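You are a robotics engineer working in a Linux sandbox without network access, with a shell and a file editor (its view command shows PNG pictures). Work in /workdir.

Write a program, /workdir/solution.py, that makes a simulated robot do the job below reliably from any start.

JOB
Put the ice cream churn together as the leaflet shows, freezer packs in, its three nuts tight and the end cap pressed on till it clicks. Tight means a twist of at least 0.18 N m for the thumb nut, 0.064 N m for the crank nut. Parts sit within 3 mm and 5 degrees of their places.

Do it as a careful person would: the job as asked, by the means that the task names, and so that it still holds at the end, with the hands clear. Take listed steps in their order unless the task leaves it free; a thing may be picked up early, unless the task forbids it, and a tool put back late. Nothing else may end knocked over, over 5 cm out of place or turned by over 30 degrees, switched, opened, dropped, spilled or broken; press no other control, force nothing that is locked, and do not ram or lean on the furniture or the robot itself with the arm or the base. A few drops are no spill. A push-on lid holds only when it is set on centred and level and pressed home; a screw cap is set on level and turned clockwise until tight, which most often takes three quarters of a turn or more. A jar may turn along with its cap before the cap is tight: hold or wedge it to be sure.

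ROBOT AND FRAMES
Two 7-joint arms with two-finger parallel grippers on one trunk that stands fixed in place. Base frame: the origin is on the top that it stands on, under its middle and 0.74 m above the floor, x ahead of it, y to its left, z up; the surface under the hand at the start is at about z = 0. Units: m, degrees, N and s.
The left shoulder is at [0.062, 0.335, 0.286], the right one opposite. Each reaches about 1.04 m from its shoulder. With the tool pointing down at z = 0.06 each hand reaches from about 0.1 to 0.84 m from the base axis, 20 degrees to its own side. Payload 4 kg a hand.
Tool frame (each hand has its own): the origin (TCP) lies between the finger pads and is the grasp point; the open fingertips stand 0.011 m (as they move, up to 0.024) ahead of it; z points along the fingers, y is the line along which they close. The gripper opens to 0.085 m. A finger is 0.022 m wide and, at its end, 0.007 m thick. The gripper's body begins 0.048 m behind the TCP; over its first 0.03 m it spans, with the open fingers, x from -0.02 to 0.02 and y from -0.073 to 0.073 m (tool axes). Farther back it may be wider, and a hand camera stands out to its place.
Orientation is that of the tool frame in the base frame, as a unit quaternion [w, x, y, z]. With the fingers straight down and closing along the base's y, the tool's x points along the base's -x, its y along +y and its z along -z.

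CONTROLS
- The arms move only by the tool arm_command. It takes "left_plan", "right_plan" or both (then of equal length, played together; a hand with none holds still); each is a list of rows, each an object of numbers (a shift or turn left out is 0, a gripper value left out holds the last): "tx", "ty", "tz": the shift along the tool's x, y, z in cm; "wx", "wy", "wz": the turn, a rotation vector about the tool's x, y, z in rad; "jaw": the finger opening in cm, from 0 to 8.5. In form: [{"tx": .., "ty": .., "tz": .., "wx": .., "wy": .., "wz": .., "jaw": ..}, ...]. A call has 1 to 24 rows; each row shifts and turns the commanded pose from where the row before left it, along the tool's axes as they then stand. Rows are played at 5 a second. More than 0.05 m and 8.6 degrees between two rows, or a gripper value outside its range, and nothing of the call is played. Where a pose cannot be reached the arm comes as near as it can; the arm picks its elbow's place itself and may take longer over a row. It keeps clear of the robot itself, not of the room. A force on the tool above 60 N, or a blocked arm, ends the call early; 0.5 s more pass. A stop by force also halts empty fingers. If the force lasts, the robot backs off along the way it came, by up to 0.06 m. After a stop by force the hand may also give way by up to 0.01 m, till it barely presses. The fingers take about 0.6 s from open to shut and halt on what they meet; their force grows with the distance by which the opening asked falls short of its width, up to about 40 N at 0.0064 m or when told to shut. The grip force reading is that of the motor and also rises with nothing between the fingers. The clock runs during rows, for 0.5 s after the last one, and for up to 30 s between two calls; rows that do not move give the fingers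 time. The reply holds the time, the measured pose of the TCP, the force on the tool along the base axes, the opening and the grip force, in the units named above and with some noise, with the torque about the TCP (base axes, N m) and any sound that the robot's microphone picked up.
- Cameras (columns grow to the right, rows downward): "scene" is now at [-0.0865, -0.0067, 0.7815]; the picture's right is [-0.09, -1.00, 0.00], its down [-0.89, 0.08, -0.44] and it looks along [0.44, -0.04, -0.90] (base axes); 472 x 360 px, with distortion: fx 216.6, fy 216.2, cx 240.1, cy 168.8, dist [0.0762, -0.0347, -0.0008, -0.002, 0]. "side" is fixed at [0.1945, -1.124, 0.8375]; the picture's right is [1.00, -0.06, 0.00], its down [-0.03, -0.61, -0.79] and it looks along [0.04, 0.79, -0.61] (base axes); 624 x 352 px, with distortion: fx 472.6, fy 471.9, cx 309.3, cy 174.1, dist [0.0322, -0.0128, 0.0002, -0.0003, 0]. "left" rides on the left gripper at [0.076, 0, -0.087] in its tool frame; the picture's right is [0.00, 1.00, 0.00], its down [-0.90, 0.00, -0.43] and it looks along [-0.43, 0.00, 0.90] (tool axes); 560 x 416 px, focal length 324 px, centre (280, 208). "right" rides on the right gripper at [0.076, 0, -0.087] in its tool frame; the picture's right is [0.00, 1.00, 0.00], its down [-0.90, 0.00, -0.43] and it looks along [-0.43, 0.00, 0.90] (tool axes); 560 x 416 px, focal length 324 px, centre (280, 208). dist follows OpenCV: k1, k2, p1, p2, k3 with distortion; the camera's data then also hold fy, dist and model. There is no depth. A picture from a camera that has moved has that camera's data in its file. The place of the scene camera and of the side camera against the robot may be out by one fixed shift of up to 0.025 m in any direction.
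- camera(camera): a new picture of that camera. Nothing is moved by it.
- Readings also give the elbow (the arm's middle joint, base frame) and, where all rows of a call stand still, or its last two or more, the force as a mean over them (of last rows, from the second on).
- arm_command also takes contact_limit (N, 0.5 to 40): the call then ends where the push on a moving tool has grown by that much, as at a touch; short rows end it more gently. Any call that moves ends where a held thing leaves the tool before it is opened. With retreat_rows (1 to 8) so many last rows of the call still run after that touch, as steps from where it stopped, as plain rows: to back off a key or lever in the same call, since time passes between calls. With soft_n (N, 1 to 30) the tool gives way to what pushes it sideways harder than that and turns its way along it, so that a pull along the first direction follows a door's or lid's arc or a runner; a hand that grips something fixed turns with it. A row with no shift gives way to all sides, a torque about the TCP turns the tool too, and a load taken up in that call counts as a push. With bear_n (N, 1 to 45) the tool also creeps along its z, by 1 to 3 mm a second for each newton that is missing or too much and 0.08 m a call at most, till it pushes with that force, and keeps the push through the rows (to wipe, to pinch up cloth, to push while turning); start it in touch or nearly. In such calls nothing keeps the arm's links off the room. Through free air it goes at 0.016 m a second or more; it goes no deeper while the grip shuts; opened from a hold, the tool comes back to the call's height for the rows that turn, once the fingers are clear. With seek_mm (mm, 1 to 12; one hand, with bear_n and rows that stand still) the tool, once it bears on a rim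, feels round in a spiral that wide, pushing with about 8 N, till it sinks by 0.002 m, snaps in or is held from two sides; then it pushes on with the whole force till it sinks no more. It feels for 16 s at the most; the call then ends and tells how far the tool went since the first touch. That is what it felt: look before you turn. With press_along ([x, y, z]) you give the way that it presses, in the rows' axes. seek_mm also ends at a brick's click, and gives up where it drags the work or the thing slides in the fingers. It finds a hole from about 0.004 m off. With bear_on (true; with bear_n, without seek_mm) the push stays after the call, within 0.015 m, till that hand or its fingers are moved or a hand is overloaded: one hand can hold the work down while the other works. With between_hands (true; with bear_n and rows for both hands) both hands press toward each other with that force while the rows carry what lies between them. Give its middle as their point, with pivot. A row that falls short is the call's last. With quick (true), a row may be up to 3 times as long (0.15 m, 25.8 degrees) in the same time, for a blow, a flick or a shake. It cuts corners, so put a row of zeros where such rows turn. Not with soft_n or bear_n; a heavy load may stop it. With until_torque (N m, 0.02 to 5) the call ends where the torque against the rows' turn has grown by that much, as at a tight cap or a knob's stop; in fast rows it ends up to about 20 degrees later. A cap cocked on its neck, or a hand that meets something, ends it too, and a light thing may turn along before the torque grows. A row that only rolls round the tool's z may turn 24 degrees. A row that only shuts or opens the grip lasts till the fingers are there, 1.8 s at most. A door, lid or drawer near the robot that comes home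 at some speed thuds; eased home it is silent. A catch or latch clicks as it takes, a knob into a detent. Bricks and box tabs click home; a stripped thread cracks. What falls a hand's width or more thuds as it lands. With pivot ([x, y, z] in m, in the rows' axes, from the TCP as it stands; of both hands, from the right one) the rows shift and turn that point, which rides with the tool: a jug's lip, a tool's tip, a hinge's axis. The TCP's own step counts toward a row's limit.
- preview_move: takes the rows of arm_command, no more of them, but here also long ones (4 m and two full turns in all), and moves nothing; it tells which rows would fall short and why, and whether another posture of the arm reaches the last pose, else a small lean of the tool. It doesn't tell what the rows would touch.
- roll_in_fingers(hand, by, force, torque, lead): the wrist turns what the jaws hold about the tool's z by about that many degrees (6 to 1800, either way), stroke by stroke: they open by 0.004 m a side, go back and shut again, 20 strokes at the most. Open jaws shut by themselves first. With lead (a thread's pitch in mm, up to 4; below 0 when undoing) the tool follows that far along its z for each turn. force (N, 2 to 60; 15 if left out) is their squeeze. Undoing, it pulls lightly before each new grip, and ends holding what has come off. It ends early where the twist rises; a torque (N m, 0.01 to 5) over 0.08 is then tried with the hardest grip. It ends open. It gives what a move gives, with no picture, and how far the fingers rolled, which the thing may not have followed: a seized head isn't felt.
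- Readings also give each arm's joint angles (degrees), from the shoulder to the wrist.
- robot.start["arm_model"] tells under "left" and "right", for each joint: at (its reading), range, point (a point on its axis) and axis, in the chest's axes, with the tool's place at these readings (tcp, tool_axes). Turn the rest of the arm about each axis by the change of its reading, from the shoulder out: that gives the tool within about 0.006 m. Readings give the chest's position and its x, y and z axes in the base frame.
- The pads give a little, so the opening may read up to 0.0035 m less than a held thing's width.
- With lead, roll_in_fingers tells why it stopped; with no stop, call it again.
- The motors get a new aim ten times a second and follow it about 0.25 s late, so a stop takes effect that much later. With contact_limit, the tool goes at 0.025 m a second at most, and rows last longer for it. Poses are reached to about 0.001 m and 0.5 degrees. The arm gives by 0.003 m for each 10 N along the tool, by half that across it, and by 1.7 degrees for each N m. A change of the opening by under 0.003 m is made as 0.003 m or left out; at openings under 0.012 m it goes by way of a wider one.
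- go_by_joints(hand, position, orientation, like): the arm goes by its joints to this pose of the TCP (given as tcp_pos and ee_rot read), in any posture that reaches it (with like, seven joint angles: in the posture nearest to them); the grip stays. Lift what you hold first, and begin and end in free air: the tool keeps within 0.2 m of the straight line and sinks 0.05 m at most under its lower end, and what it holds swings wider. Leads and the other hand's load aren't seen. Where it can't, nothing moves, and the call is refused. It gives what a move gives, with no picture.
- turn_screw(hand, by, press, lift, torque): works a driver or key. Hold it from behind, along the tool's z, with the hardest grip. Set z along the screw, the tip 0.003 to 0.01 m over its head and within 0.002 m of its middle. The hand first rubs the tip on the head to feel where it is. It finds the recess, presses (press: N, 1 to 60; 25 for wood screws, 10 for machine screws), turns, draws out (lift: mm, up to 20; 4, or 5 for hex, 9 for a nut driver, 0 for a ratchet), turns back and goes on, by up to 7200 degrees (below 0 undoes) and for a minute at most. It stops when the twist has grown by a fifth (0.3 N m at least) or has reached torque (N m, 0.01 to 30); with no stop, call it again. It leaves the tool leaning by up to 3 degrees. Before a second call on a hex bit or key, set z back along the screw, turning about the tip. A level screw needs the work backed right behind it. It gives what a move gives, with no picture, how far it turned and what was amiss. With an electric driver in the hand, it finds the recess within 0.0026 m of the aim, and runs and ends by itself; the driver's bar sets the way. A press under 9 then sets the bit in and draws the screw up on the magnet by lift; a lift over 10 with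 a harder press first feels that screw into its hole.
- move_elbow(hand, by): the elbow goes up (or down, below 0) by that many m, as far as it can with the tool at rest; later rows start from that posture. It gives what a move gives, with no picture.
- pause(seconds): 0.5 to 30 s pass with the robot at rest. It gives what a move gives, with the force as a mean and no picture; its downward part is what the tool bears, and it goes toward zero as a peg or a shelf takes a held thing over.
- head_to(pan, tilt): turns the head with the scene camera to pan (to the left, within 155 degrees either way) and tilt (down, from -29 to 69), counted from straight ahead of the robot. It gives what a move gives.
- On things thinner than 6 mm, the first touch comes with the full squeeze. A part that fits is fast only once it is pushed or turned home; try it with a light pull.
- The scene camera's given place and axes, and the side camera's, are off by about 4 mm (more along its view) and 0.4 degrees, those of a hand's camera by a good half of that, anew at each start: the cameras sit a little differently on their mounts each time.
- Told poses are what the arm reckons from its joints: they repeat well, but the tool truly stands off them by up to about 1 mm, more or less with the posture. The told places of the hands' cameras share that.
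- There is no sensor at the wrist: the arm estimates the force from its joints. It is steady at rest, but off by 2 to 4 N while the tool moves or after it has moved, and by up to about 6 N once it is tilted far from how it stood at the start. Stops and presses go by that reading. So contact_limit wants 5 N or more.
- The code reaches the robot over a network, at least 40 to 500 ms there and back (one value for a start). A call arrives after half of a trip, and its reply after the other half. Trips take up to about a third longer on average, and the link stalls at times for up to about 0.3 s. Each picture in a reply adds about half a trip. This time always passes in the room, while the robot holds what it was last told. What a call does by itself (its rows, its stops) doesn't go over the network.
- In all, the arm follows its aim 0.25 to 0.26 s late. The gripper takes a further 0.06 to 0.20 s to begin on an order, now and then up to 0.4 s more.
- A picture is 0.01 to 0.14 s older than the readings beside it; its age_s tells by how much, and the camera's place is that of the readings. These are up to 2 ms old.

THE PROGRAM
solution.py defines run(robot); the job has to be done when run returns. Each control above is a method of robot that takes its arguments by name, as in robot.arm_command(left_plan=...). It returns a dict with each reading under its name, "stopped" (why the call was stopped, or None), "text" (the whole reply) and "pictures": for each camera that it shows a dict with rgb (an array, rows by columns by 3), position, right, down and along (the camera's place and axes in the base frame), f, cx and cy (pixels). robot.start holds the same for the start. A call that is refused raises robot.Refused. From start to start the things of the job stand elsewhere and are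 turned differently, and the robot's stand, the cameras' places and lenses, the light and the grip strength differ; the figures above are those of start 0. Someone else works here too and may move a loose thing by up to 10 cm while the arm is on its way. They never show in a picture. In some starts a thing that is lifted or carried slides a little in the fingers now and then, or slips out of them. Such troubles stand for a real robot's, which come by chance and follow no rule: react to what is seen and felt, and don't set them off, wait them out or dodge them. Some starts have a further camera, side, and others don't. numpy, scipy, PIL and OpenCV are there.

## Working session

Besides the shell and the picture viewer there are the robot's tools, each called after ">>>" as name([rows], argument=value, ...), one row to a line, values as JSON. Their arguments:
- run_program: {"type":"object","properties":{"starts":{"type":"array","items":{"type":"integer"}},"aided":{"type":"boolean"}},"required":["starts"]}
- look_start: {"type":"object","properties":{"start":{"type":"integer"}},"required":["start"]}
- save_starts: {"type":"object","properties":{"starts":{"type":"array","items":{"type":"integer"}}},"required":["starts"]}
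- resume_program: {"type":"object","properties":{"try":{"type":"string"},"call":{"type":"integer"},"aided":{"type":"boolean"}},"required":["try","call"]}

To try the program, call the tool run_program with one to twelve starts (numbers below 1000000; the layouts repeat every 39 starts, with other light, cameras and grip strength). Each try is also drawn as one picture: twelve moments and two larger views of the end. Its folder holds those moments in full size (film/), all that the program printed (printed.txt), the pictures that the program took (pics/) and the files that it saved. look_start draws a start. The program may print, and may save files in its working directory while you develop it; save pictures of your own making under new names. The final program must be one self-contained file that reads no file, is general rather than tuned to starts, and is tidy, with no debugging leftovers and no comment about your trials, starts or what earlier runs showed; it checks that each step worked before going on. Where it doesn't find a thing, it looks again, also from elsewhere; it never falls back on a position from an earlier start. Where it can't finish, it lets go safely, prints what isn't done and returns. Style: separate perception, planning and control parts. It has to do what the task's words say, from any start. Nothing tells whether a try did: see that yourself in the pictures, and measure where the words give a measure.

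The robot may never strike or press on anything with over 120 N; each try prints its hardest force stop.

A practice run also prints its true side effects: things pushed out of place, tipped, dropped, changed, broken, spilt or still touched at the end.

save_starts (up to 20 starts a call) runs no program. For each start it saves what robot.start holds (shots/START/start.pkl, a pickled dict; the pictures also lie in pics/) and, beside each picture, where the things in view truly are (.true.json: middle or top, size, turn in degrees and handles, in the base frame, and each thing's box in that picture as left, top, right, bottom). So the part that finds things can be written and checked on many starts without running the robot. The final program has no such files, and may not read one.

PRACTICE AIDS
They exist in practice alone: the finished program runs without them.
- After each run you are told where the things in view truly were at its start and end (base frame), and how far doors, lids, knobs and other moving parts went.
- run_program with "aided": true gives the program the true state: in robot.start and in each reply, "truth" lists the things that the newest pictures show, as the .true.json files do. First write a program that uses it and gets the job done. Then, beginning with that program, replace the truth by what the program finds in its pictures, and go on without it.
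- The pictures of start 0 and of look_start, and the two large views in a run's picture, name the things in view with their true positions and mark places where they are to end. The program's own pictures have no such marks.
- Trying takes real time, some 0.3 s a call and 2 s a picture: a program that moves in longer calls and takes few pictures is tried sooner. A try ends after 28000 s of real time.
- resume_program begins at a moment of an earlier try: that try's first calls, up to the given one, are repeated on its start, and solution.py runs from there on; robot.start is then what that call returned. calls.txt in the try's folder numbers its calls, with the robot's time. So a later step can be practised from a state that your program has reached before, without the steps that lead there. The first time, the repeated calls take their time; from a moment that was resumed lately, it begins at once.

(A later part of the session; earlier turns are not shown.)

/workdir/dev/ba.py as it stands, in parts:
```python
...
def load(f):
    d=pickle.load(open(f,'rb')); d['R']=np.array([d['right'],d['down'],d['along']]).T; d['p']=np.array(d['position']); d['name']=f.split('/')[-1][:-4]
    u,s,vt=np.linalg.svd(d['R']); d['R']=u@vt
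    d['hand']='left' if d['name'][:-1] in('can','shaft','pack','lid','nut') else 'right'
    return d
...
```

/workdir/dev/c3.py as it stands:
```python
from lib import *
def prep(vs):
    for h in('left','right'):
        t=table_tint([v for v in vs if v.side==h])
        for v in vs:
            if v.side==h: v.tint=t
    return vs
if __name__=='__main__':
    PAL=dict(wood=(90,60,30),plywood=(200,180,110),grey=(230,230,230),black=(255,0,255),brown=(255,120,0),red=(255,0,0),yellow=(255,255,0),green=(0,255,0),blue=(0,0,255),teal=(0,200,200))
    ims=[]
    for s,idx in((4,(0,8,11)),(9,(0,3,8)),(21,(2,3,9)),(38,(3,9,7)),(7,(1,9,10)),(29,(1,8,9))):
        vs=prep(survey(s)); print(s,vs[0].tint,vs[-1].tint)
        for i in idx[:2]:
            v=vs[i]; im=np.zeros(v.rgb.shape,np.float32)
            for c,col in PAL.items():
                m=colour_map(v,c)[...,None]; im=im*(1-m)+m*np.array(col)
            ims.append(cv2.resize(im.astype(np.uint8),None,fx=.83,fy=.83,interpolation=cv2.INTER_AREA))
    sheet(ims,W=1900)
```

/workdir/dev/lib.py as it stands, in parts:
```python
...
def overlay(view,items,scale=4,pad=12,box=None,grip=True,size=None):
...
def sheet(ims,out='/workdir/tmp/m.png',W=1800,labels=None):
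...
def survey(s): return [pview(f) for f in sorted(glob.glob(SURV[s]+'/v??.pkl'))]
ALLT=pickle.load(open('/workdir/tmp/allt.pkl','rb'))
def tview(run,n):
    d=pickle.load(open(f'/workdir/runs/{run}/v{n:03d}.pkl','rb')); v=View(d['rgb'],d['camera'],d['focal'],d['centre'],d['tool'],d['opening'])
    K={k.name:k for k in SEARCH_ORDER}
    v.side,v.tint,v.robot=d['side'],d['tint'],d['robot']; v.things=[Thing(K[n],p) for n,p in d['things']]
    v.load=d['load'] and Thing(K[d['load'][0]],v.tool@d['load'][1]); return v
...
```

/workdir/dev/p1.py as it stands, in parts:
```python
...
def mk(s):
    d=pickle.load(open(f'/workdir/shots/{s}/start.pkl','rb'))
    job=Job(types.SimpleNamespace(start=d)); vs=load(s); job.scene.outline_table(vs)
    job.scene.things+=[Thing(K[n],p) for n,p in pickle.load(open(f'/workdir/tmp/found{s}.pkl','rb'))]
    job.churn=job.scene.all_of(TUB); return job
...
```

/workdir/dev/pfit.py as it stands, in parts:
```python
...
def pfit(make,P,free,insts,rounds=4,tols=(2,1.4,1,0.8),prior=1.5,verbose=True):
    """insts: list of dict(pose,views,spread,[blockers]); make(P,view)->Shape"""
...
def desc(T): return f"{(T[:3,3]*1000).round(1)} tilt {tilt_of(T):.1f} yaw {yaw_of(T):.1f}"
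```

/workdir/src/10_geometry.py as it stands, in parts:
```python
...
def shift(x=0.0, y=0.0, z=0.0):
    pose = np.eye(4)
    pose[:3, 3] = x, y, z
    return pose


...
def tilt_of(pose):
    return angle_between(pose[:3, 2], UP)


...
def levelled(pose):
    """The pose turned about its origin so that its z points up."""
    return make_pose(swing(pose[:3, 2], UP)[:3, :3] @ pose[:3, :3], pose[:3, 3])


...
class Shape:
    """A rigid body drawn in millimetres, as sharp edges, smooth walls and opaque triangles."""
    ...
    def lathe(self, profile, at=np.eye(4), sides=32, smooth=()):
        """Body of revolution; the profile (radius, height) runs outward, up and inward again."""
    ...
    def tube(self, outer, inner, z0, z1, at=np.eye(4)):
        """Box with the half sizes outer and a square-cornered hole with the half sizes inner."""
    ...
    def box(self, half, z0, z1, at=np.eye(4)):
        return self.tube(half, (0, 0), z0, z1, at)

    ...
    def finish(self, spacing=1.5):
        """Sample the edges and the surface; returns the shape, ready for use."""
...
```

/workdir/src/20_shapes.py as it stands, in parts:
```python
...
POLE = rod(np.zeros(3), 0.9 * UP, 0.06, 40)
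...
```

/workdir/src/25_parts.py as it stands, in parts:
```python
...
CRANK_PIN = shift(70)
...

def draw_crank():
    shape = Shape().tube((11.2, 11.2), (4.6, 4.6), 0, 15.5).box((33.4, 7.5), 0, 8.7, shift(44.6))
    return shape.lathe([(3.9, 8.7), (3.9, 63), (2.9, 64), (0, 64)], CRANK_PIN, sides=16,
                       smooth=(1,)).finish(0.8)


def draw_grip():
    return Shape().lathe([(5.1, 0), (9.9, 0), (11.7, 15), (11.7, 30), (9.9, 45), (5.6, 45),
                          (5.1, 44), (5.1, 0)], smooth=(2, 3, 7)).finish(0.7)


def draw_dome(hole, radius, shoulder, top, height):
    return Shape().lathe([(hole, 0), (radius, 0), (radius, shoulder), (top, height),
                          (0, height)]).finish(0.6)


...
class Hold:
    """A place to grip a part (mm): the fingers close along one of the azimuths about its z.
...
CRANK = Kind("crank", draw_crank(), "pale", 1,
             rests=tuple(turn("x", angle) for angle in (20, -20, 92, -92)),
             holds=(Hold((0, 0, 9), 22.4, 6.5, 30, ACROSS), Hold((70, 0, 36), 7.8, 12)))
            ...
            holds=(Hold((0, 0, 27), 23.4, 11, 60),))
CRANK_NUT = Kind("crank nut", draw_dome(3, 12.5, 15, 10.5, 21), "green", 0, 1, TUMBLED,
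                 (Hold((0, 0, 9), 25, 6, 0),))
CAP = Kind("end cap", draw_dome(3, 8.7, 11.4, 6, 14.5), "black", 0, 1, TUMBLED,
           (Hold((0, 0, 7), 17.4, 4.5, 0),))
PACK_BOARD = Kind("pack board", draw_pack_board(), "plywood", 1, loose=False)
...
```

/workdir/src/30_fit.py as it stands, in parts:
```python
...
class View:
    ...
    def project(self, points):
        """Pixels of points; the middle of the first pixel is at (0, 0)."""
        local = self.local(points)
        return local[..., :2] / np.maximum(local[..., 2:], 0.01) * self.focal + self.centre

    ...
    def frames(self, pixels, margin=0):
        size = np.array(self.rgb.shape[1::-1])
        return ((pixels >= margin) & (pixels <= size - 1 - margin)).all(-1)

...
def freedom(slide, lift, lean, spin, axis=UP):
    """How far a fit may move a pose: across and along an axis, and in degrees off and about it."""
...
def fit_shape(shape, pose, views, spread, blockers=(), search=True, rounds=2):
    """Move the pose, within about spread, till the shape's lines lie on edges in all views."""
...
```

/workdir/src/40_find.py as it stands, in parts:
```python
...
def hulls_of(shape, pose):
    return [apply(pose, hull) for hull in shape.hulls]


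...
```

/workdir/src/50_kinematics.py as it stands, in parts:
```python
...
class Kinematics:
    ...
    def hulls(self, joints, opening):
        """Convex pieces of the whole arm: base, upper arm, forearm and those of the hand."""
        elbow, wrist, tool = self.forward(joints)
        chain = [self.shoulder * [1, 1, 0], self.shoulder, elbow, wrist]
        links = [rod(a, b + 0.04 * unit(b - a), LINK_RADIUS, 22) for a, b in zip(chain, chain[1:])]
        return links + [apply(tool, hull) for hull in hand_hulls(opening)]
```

View /workdir/tmp/m.png

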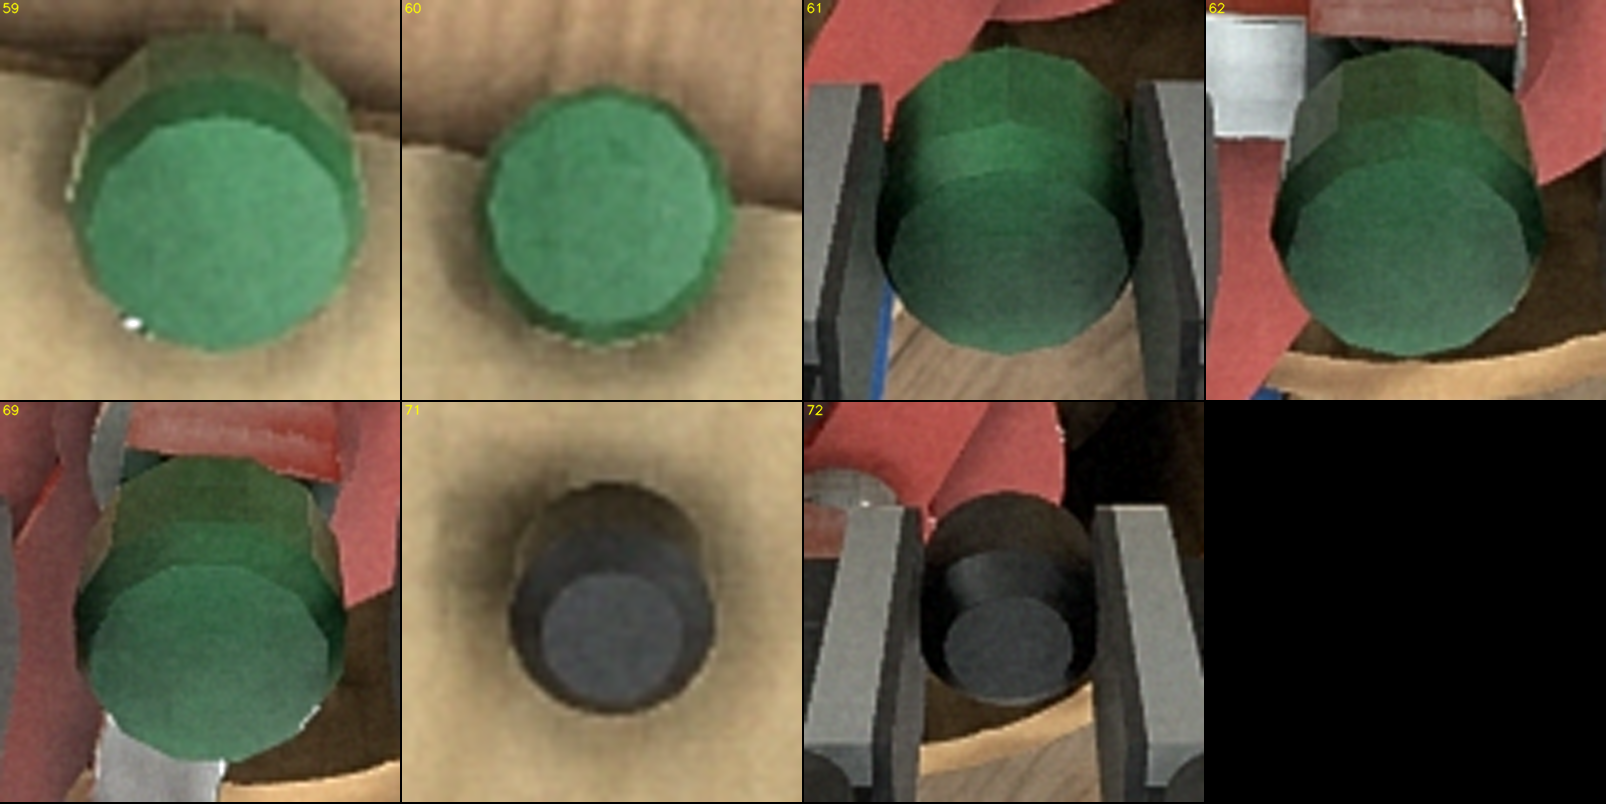

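```bash
cd /workdir/dev; export OMP_NUM_THREADS=1 OPENBLAS_NUM_THREADS=1; cat > m6.py <<'E'
from lib import *
from pfit import pfit,desc
def get(v,k): return [t for t in v.things if t.kind is k][0]
def dome(P): return draw_dome(3,P['r'],P['s'],P['t'],P['h'])
def flat(p,z): p=levelled(p); p[2,3]=z; return p
I=[]
for run,a,b,c in(('012_start12',59,60,61),('012_start1',60,61,62)):
    vs=[tview(run,n) for n in(a,b)]; v=tview(run,c); p=get(vs[1],CRANK_NUT).pose; print(desc(p))
    z=0.008 if p[2,3]>0.004 else 0
    I.append(dict(pose=flat(p,z),views=vs,spread=freedom(.002,.0003,.01,.01)))
    I.append(dict(pose=levelled(v.load.pose),views=[v],spread=freedom(.002,.002,.5,.01)))
for s in (0,4,5,7,9,12,16,19,21,24,29,30,38,1):
    p=[p for n,p in pickle.load(open(f'/workdir/tmp/found{s}.pkl','rb')) if n=='crank nut'][0]
    print(s,desc(p))
best=None
for P in (dict(r=13,s=12,t=10.5,h=18),dict(r=13,s=14,t=10.3,h=20),dict(r=13,s=15,t=10.5,h=21)):
    J=[dict(i) for i in I]
    for i in J: i['pose']=fit_shape(dome(P),i['pose'],i['views'],i['spread']).pose
    P=pfit(dome,P,list(P),J,rounds=5); print([desc(i['pose']) for i in J],[round(fit_shape(dome(P),i['pose'],i['views'],i['spread']).support,2) for i in J])
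ims=[overlay(v,[(dome(P),i['pose'])],size=300) for i in J for v in i['views']]
I=[]
for run,a,c in(('012_start12',71,72),('012_start1',72,73),('012_start1',74,75)):
    vs=[tview(run,a)]; v=tview(run,c); p=get(vs[0],CAP).pose; print(desc(p))
    I.append(dict(pose=p,views=vs,spread=freedom(.002,.0003,.01,.01)))
    I.append(dict(pose=levelled(v.load.pose),views=[v],spread=freedom(.002,.002,.5,.01)))
P=dict(r=9,s=11.4,t=6,h=14.5)
for i in I: i['pose']=fit_shape(dome(P),i['pose'],i['views'],i['spread']).pose
P=pfit(dome,P,list(P),I,rounds=5); print([desc(i['pose']) for i in I])
ims+=[overlay(v,[(dome(P),i['pose'])],size=300) for i in I for v in i['views']]
sheet(ims)
E
python m6.py
```

```text
[ 347.6 -261.6    8. ] tilt 0.0 yaw 160.1
[ 227.1 -296.5    8. ] tilt 0.0 yaw 80.1
0 [ 266.7 -460.9    4.9] tilt 24.4 yaw -19.6
4 [ 221.7 -455.8    5.8] tilt 5.1 yaw -0.0
5 [ 259.4 -253.1    8. ] tilt 0.0 yaw 78.9
7 [ 223.6 -298.3    8. ] tilt 0.0 yaw 100.0
9 [ 452.8 -401.2    8. ] tilt 0.0 yaw -159.6
12 [ 348.3 -259.7    8. ] tilt 0.0 yaw 179.2
16 [ 193.5 -138.8    5.8] tilt 4.7 yaw -0.0
19 [ 306.9 -128.8    8. ] tilt 0.0 yaw -20.0
21 [ 281.5 -463.2    8. ] tilt 0.0 yaw -0.0
24 [ 458.6 -114.4    8. ] tilt 0.0 yaw -160.7
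29 [ 223.7 -340.4    5.9] tilt 4.9 yaw 0.0
30 [ 191.5 -451.8    8. ] tilt 0.0 yaw 0.0
38 [ 196.3 -475.7    5.4] tilt 13.6 yaw -0.2
1 [ 225. -296.    8.] tilt 0.0 yaw 79.9
rms 0.32 {'r': (12.67, 0.05), 's': (12.73, 0.24), 't': (10.75, 0.05), 'h': (17.41, 0.19)}
['[ 347.6 -260.2    7.9] tilt 0.0 yaw 160.1', '[294.1 152.  250.1] tilt 0.5 yaw 123.3', '[ 224.7 -296.9    7.7] tilt 0.0 yaw 80.1', '[281.6 104.2 252.4] tilt 0.3 yaw -147.7'] [0.77, 0.74, 0.73, 0.55]
rms 0.356 {'r': (12.78, 0.05), 's': (13.83, 0.23), 't': (10.69, 0.05), 'h': (18.21, 0.21)}
['[ 347.7 -260.2    7.7] tilt 0.0 yaw 160.1', '[293.5 153.  248.3] tilt 0.3 yaw 123.3', '[ 225.4 -296.7    7.8] tilt 0.0 yaw 80.1', '[280.7 103.7 250.6] tilt 0.5 yaw -147.7'] [0.75, 0.75, 0.67, 0.59]
rms 0.371 {'r': (12.89, 0.05), 's': (14.07, 0.24), 't': (10.7, 0.06), 'h': (18.87, 0.23)}
['[ 347.7 -260.1    7.7] tilt 0.0 yaw 160.1', '[293.1 153.6 247.1] tilt 0.1 yaw 123.3', '[ 225.9 -296.7    7.9] tilt 0.0 yaw 80.1', '[280.  103.2 249. ] tilt 0.4 yaw -147.7'] [0.71, 0.74, 0.58, 0.57]
[301.9 -80.6   8. ] tilt 0.0 yaw 119.7
[ 389.6 -327.1    0. ] tilt 0.0 yaw 0.0
[ 390. -360.    0.] tilt 0.0 yaw -20.0
rms 0.271 {'r': (8.95, 0.05), 's': (11.13, 0.19), 't': (6.07, 0.04), 'h': (14.41, 0.19)}
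['[301.5 -81.    8. ] tilt 0.0 yaw 119.7', '[299.7  82.5 266.9] tilt 0.3 yaw 139.3', '[ 389.7 -327.8   -0. ] tilt 0.0 yaw 0.0', '[ 389.6 -361.9   39.1] tilt 0.3 yaw -19.8', '[ 390.5 -359.7   -0. ] tilt 0.0 yaw -20.0', '[350.2 104.5 265.9] tilt 0.2 yaw 32.6']
```

View /workdir/tmp/m.png

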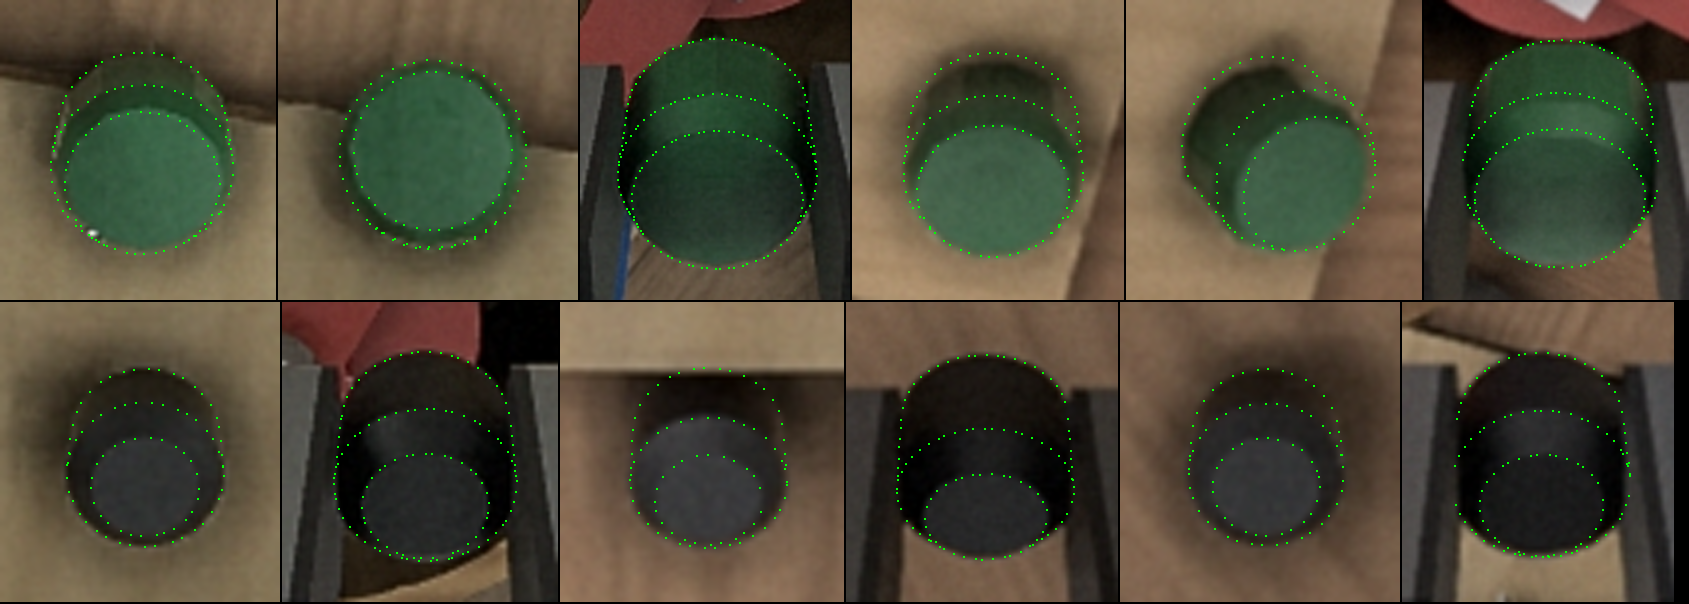

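```bash
cd /workdir/dev; export OMP_NUM_THREADS=1 OPENBLAS_NUM_THREADS=1; cat > m6.py <<'E'
from lib import *
from pfit import pfit,desc
def get(v,k): return [t for t in v.things if t.kind is k][0]
def dome(P): return Shape().lathe([(3,0),(P['r0'],0),(P['r'],P['s']),(P['t'],P['h']),(0,P['h'])]).finish(0.6)
def flat(p,z): p=levelled(p); p[2,3]=z; return p
I=[]
for run,a,b,c in(('012_start12',59,60,61),('012_start1',60,61,62)):
    vs=[tview(run,n) for n in(a,b)]; v=tview(run,c); p=get(vs[1],CRANK_NUT).pose
    I.append(dict(pose=flat(p,.008),views=vs,spread=freedom(.002,.0001,.01,.01)))
    I.append(dict(pose=levelled(v.load.pose),views=[v],spread=freedom(.002,.002,.3,.01)))
for s in (5,7,9,19,21,24,30):
    p=[p for n,p in pickle.load(open(f'/workdir/tmp/found{s}.pkl','rb')) if n=='crank nut'][0]
    vs=[v for v in survey(s) if v.frames(v.project(p[None,:3,3]),20)[0] and np.linalg.norm(v.eye-p[:3,3])<.62]
    I.append(dict(pose=flat(p,.008),views=vs,spread=freedom(.002,.0001,.01,.01)))
for P in (dict(r0=12.7,r=12.7,s=12,t=10.7,h=17),dict(r0=12.7,r=12.7,s=10,t=10.7,h=15),dict(r0=12.7,r=12.7,s=11,t=10.7,h=16)):
    J=[dict(i) for i in I]
    for i in J: i['pose']=fit_shape(dome(P),i['pose'],i['views'],i['spread']).pose
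    P=pfit(dome,P,list(P),J,rounds=5); print([desc(i['pose'])[:22] for i in J[:4]],[round(fit_shape(dome(P),i['pose'],i['views'],i['spread']).support,2) for i in J])
ims=[overlay(v,[(dome(P),i['pose'])],size=290) for i in J[:4] for v in i['views']]
def crank(P):
    shape = Shape().tube((P['a'],P['a']), (P['b'],P['b']), 0, P['h']).box(((P['e']-P['a'])/2, P['w']), P['z0'], P['z1'], shift((P['e']+P['a'])/2))
    return shape.lathe([(P['r'], P['z1']), (P['r'], P['H']-1), (2.9, P['H']), (0, P['H'])], shift(P['x']), sides=16,smooth=(1,)).finish(0.8)
P=dict(a=11.2,b=4.6,h=15.5,e=78,w=7.5,z0=0,z1=8.7,r=3.9,H=64,x=70)
I=[]
for run,a,c,d in(('012_start12',50,51,(52,57)),('012_start1',53,54,(55,58))):
    v=tview(run,a); p=get(v,CRANK).pose
    I.append(dict(pose=p,views=[v],spread=freedom(.002,.0001,.01,1) if tilt_of(p)<1 else freedom(.002,.002,2,2)))
    v=tview(run,c); I.append(dict(pose=v.load.pose,views=[v],spread=freedom(.002,.002,1,1)))
    for n in d:
        v=tview(run,n); I.append(dict(pose=flat(get(v,CRANK).pose,.166),views=[v],spread=freedom(.002,.002,.3,1),blockers=[v.load.body] if v.load else []))
for i in I: i['pose']=fit_shape(crank(P),i['pose'],i['views'],i['spread'],i.get('blockers',())).pose
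P=pfit(crank,P,list(P),I,rounds=5); print([desc(i['pose']) for i in I])
ims+=[overlay(v,[(crank(P),i['pose'])],size=430) for i in I for v in i['views']]
sheet(ims)
E
python m6.py; python -c "
from lib import *
print({x['name']:x.get('size') for s in (0,12,1) for x in ALLT[s]})"
```

```text
rms 0.339 {'r0': (12.4, 0.06), 'r': (12.63, 0.04), 's': (13.22, 0.17), 't': (10.78, 0.04), 'h': (17.34, 0.14)}
['[ 347.6 -260.2    8. ]', '[294.4 151.7 250.7] ti', '[ 224.9 -296.8    8. ]', '[278.7 102.4 249. ] ti'] [0.77, 0.7, 0.72, 0.51, 0.87, 0.73, 0.71, 0.75, 0.69, 0.75, 0.72]
rms 0.342 {'r0': (12.38, 0.06), 'r': (12.69, 0.04), 's': (12.86, 0.17), 't': (10.78, 0.04), 'h': (17.11, 0.14)}
['[ 347.6 -260.2    8. ]', '[293.9 152.4 250.2] ti', '[ 224.8 -296.8    8. ]', '[278.3 102.2 248.8] ti'] [0.77, 0.68, 0.73, 0.5, 0.86, 0.73, 0.71, 0.75, 0.71, 0.74, 0.73]
rms 0.343 {'r0': (12.41, 0.06), 'r': (12.66, 0.04), 's': (13.11, 0.17), 't': (10.77, 0.04), 'h': (17.28, 0.14)}
['[ 347.6 -260.2    8. ]', '[294.2 152.  250.3] ti', '[ 224.9 -296.8    8. ]', '[278.6 102.4 248.9] ti'] [0.77, 0.7, 0.73, 0.5, 0.87, 0.73, 0.7, 0.74, 0.7, 0.74, 0.73]
rms 0.349 {'a': (11.26, 0.03), 'b': (4.53, 0.04), 'h': (15.79, 0.15), 'e': (77.92, 0.16), 'w': (7.72, 0.02), 'z0': (0.15, 0.1), 'z1': (8.58, 0.11), 'r': (3.87, 0.03), 'H': (61.2, 0.45), 'x': (69.53, 0.17)}
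['[ 263.1 -247.4    8. ] tilt 0.0 yaw -174.0', '[292.7 171.4 229.6] tilt 1.2 yaw -86.8', '[294.3 151.7 168.8] tilt 0.1 yaw -87.0', '[294.  152.2 167.8] tilt 0.3 yaw -86.7', '[ 280.5 -304.7   12.3] tilt 17.7 yaw -22.5', '[260.  102.2 229.7] tilt 1.6 yaw 2.2', '[280.  103.2 170.1] tilt 0.2 yaw 1.9', '[280.5 103.  168. ] tilt 0.1 yaw 2.1']
{'churn tub': [0.232, 0.183, 0.168], 'cream can': [0.088, 0.088, 0.118], 'dasher shaft': [0.02, 0.02, 0.18], 'paddle': [0.076, 0.076, 0.028], 'can lid': [0.092, 0.092, 0.022], 'freezer pack': [0.054, 0.021, 0.11], 'bridge': [0.234, 0.038, 0.008], 'bushing': [0.028, 0.028, 0.018], 'crank': [0.089, 0.022, 0.064], 'crank grip': [0.024, 0.023, 0.045], 'thumb nut': [0.026, 0.026, 0.014]}
```

View /workdir/tmp/m.png

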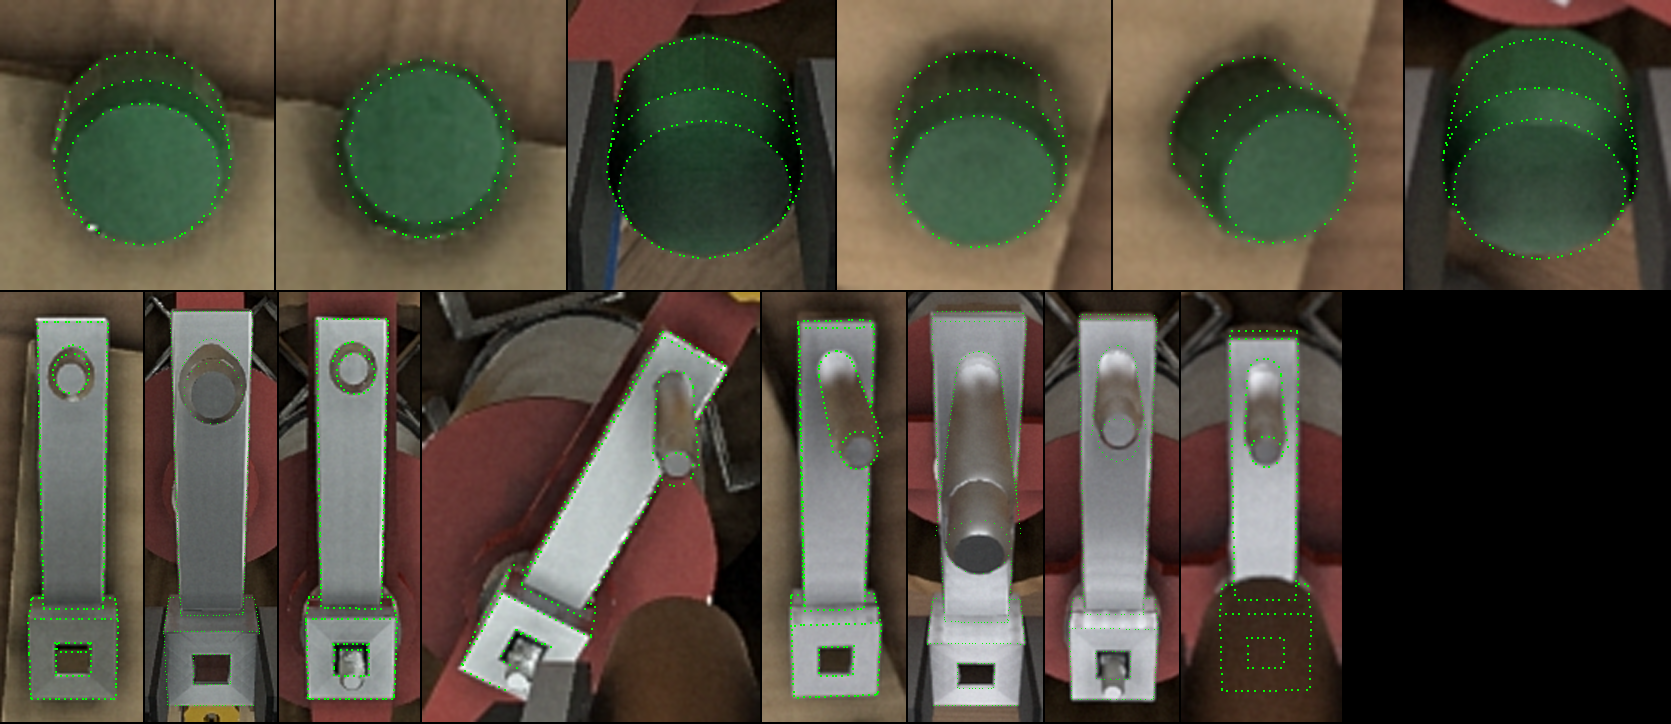

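```bash
cd /workdir/dev; export OMP_NUM_THREADS=1 OPENBLAS_NUM_THREADS=1; cat > m6.py <<'E'
from lib import *
from pfit import pfit,desc
def get(v,k): return [t for t in v.things if t.kind is k][0]
def flat(p,z): p=levelled(p); p[2,3]=z; return p
def crank(P):
    shape = Shape().tube((P['a'],P['a']), (P['b'],P['b']), 0, P['h']).box(((P['e']-P['a'])/2, P['w']), 0, P['z1'], shift((P['e']+P['a'])/2))
    return shape.lathe([(P['r'], P['z1']), (P['r'], P['s']),(P['r2'], P['s']), (P['r2'], 63),(P['r3'],64), (0, 64)], shift(P['x']), sides=16,smooth=(2,3)).finish(0.8)
P=dict(a=11.2,b=4.6,h=15.8,e=78,w=7.7,z1=8.3,r=4,s=54,r2=3.4,r3=2.7,x=70)
I=[]
for run,a,c,d in(('012_start12',50,51,(52,57)),('012_start1',53,54,(55,58))):
    v=tview(run,a); p=get(v,CRANK).pose
    I.append(dict(pose=p,views=[v],spread=freedom(.002,.0001,.01,1) if tilt_of(p)<1 else freedom(.002,.002,2,2)))
    v=tview(run,c); I.append(dict(pose=v.load.pose,views=[v],spread=freedom(.002,.002,1,1)))
    for n in d:
        v=tview(run,n); I.append(dict(pose=flat(get(v,CRANK).pose,.1663),views=[v],spread=freedom(.002,.0002,.3,1),blockers=[v.load.body] if v.load else []))
for i in I: i['pose']=fit_shape(crank(P),i['pose'],i['views'],i['spread'],i.get('blockers',())).pose
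P=pfit(crank,P,list(P),I,rounds=6); print([desc(i['pose']) for i in I]); print([round(fit_shape(crank(P),i['pose'],i['views'],i['spread'],i.get('blockers',())).support,2) for i in I])
ims=[overlay(v,[(crank(P),i['pose'])],size=640) for i in I[:2]+I[3:7] for v in i['views']]
sheet(ims)
E
python m6.py
```

```text
rms 0.32 {'a': (11.35, 0.03), 'b': (4.56, 0.03), 'h': (16.19, 0.13), 'e': (78.52, 0.11), 'w': (7.94, 0.02), 'z1': (7.83, 0.09), 'r': (3.89, 0.03), 's': (53.02, 0.36), 'r2': (3.68, 0.05), 'r3': (2.53, 0.04), 'x': (70.29, 0.14)}
['[ 262.9 -247.3    8. ] tilt 0.0 yaw -174.0', '[292.8 171.9 228.4] tilt 1.4 yaw -86.9', '[294.2 152.5 166.8] tilt 0.4 yaw -86.8', '[293.7 152.9 166.3] tilt 0.1 yaw -86.8', '[ 281.1 -305.2   12.5] tilt 16.9 yaw -22.6', '[259.2 102.1 228.6] tilt 1.1 yaw 2.3', '[277.8 103.  166.6] tilt 0.4 yaw 1.9', '[279.2 103.  166.4] tilt 0.2 yaw 2.0']
[0.77, 0.77, 0.84, 0.76, 0.75, 0.65, 0.71, 0.74]
```

View /workdir/tmp/m.png

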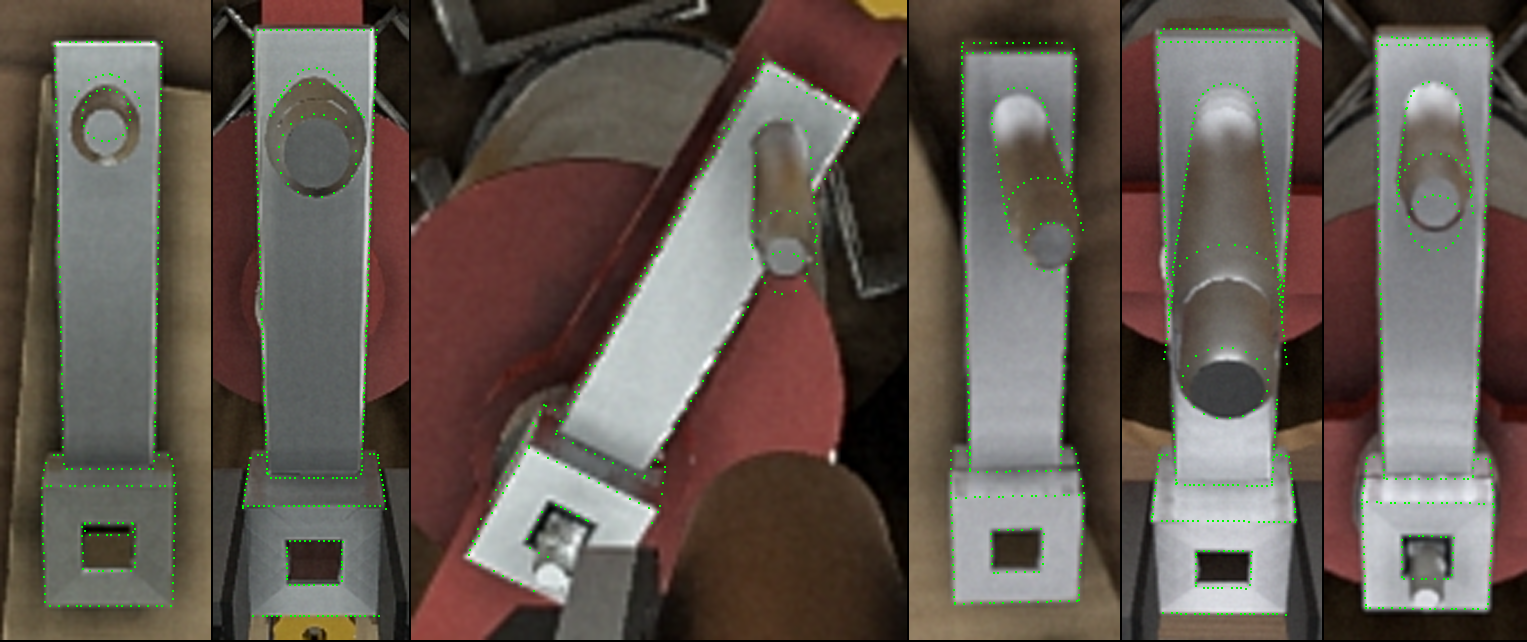

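```bash
cd /workdir/dev; export OMP_NUM_THREADS=1 OPENBLAS_NUM_THREADS=1; sed -i "s/.1663),views=\[v\],spread=freedom(.002,.0002,.3,1)/.167)@turn('y',1.5),views=[v],spread=freedom(.002,.0006,1.5,1)/; s/s=54,r2=3.4,r3=2.7/s=56.3,r2=3.6,r3=2.6/; s/h=15.8,e=78,w=7.7,z1=8.3/h=16,e=78,w=7.9,z1=8/" m6.py; python m6.py
```

```text
rms 0.317 {'a': (11.33, 0.03), 'b': (4.54, 0.03), 'h': (16.14, 0.13), 'e': (78.45, 0.13), 'w': (7.98, 0.02), 'z1': (7.66, 0.11), 'r': (3.97, 0.03), 's': (55.39, 0.13), 'r2': (3.66, 0.06), 'r3': (2.47, 0.04), 'x': (70.32, 0.17)}
['[ 262.9 -247.3    8. ] tilt 0.0 yaw -174.0', '[292.9 171.9 228.6] tilt 1.0 yaw -86.9', '[294.2 152.4 167.1] tilt 0.3 yaw -86.7', '[293.4 153.3 166.3] tilt 1.6 yaw -86.9', '[ 281.1 -305.2   12.5] tilt 16.9 yaw -22.6', '[258.2 102.  227.8] tilt 0.9 yaw 2.3', '[277.8 103.1 167.3] tilt 1.6 yaw 1.8', '[279.  103.  166.7] tilt 0.8 yaw 2.0']
[0.76, 0.75, 0.83, 0.78, 0.73, 0.64, 0.75, 0.73]
```

View /workdir/tmp/m.png

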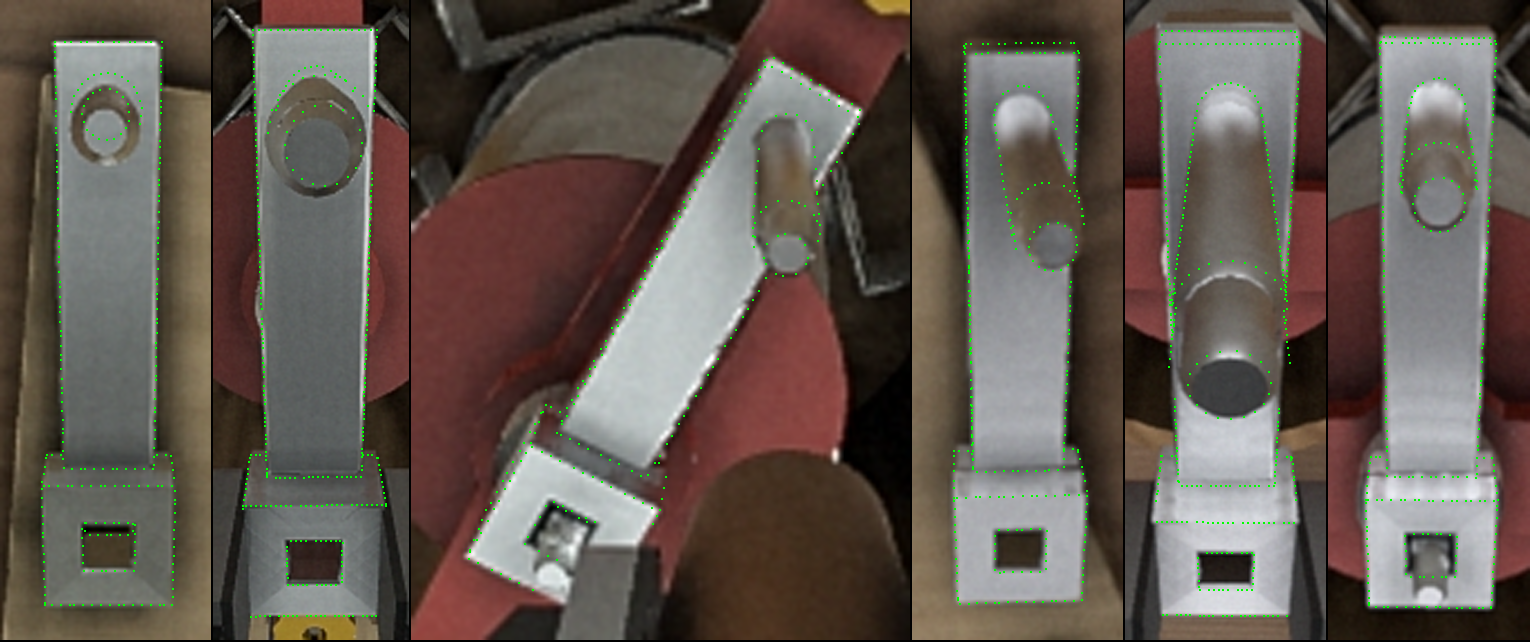

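```bash
cd /workdir; export OMP_NUM_THREADS=1 OPENBLAS_NUM_THREADS=1; python - <<'E'
import re
p='src/25_parts.py'; s=open(p).read()
a=s.index('def draw_crank():'); b=s.index('def draw_grip():')
s=s[:a]+'''def draw_crank():
    shape = Shape().tube((11.3, 11.3), (4.55, 4.55), 0, 16).box((33.5, 8), 0, 8, shift(44.8))
    return shape.lathe([(4, 8), (4, 56), (3.6, 56), (3.6, 63), (2.55, 64), (0, 64)], CRANK_PIN,
                       sides=16, smooth=(2, 3)).finish(0.8)


'''+s[b:]
s=s.replace('draw_dome(3, 12.5, 15, 10.5, 21)','draw_dome(3, 12.6, 13.2, 10.75, 17.3)').replace('(Hold((0, 0, 9), 25, 6, 0),))','(Hold((0, 0, 8), 25.6, 5, 0),))')
s=s.replace('draw_dome(3, 8.7, 11.4, 6, 14.5)','draw_dome(3, 8.95, 11.1, 6.05, 14.4)').replace('Hold((0, 0, 7), 17.4, 4.5, 0)','Hold((0, 0, 7), 18.2, 4.5, 0)')
open(p,'w').write(s)
E
cd dev; (python f1.py 0 1 4 5 7 9 12 > ../tmp/a.txt & python f1.py 16 19 21 24 29 30 38 > ../tmp/b.txt; wait); cat ../tmp/a.txt ../tmp/b.txt
cat > top.py <<'E'
# top view of a scene for planning
from p1 import *
def topview(job,sc=900,extra=()):
    im=np.full((int(.85*sc),int(1.7*sc),3),255,np.uint8)
    P=lambda p:np.c_[(0.85-p[:,1])*sc,(0.75-p[:,0])*sc].astype(np.int32)
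    for t in sorted(job.scene.things,key=lambda t:t.kind.loose):
        col=dict(red=(220,0,0),blue=(0,0,255),yellow=(200,180,0),green=(0,160,0),black=(0,0,0),brown=(130,70,0),plywood=(220,200,150)).get(t.kind.colour,(120,120,120))
        for h in hulls_of(*t.body): cv2.polylines(im,[cv2.convexHull(P(h))],True,col,1,cv2.LINE_AA)
    for h in job.scene.clutter+[POLE]+[a.hulls()[0] for a in job.arms]: cv2.polylines(im,[cv2.convexHull(P(h))],True,(0,150,150),1,cv2.LINE_AA)
    for h in extra: cv2.polylines(im,[cv2.convexHull(P(h))],True,(255,0,255),1,cv2.LINE_AA)
    return im
if __name__=='__main__':
    S=[int(a) for a in sys.argv[1:]]; sheet([topview(mk(s),520) for s in S],labels=S)
E
python top.py 5 30 19 16 0 4
```

```text
0 25s .80 .81 .72 .76 .93 .76 .75 .68 .68 .83 .77 .74 .89 .79 .81 .83 .84 .79 .82 .88 .64 .75
1 freezer pack [0.279 0.301 0.063] tilt 0 yaw 91 ok e[-0.6  0.5 -0.2] tilt0 ye1 0.53 0.6s
1 crank [ 0.312 -0.321  0.04 ] tilt 2 yaw -19 BAD e[0.2 5.4 2. ] tilt18 ye3 0.73 2.1s
1 21s .71 .84 .60 .74 .89 .67 .60 .57 .53 .89 .78 .68 .84 .82 .78 .79 .79 .76 .73 .86 .59 .72
4 freezer pack [0.27  0.136 0.063] tilt 0 yaw 90 ok e[-0.3 -0.9 -0.2] tilt0 ye0 0.52 1.2s
4 21s .76 .81 .69 .74 .87 .75 .68 .62 .52 .90 .75 .74 .90 .89 .78 .80 .78 .76 .75 .86 .64 .63
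5 freezer pack [0.339 0.351 0.063] tilt 0 yaw 91 ok e[-0.8  0.7 -0.2] tilt0 ye1 0.54 0.9s
5 22s .80 .83 .69 .75 .86 .76 .67 .65 .54 .90 .77 .66 .85 .83 .86 .85 .81 .77 .82 .86 .63 .77
7 24s .82 .87 .67 .75 .91 .74 .70 .67 .57 .92 .79 .75 .86 .86 .78 .83 .81 .80 .77 .86 .73 .74
9 crank grip [ 0.339 -0.462  0.031] tilt 0 yaw 0 ok e[-0.1  0.8 -0.5] tilt0 ye0 0.54 0.3s
9 21s .78 .87 .68 .77 .93 .77 .67 .63 .55 .87 .77 .74 .89 .89 .80 .80 .77 .75 .81 .82 .54 .69
12 24s .80 .87 .63 .76 .93 .73 .68 .62 .56 .91 .77 .75 .92 .88 .85 .83 .81 .78 .84 .86 .69 .73
16 freezer pack [0.34  0.45  0.063] tilt 0 yaw 90 ok e[-0.3  0.  -0.2] tilt0 ye-0 0.53 1.4s
16 freezer pack [0.28  0.45  0.063] tilt 0 yaw 90 ok e[-0.3  0.2 -0.2] tilt0 ye0 0.53 1.3s
16 25s .75 .84 .59 .76 .86 .68 .63 .53 .53 .91 .78 .68 .87 .83 .79 .84 .81 .80 .80 .87 .60 .70
19 freezer pack [0.346 0.453 0.063] tilt 0 yaw 90 ok e[-0.9  0.8 -0.2] tilt0 ye-1 0.52 1.2s
19 21s .81 .86 .62 .75 .83 .76 .70 .65 .52 .90 .81 .72 .86 .86 .81 .83 .81 .79 .82 .88 .70 .73
21 24s .73 .85 .66 .75 .82 .70 .68 .67 .64 .90 .76 .71 .84 .82 .78 .80 .78 .77 .79 .86 .73 .73
24 pack board [0.322 0.531 0.016] tilt 0 yaw 4  0.5 1.6s
24 freezer pack [0.386 0.446 0.063] tilt 0 yaw 93 ok e[ 0.5  0.1 -0.2] tilt0 ye-0 0.55 1.0s
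24 freezer pack [0.326 0.442 0.063] tilt 0 yaw 93 ok e[ 0.8 -1.3 -0.2] tilt0 ye0 0.49 1.5s
24 24s .76 .80 .50 .76 .85 .60 .63 .55 .49 .86 .79 .68 .79 .76 .79 .80 .78 .78 .81 .85 .64 .78
29 tub [ 0.047 -0.032  0.084] tilt 0 yaw 169 BAD e[-205.9   27.7    0. ] tilt0 ye-7 0.5 0.7s
29 freezer pack [0.288 0.157 0.063] tilt 0 yaw 92 ok e[-0.7  0.9 -0.2] tilt0 ye0 0.54 1.2s
29 26s .50 .88 .63 .77 .90 .68 .61 .57 .54 .92 .79 .78 .90 .89 .81 .79 .79 .78 .72 .84 .70 .70
30 25s .80 .86 .69 .74 .97 .77 .71 .67 .57 .93 .76 .74 .92 .91 .77 .80 .79 .73 .79 .84 .69 .74
38 freezer pack [0.279 0.147 0.063] tilt 0 yaw 93 ok e[-0.3 -0.1 -0.2] tilt0 ye1 0.52 1.4s
38 25s .74 .81 .66 .77 .81 .70 .67 .60 .52 .90 .78 .68 .84 .83 .80 .85 .81 .77 .82 .85 .74 .76
```

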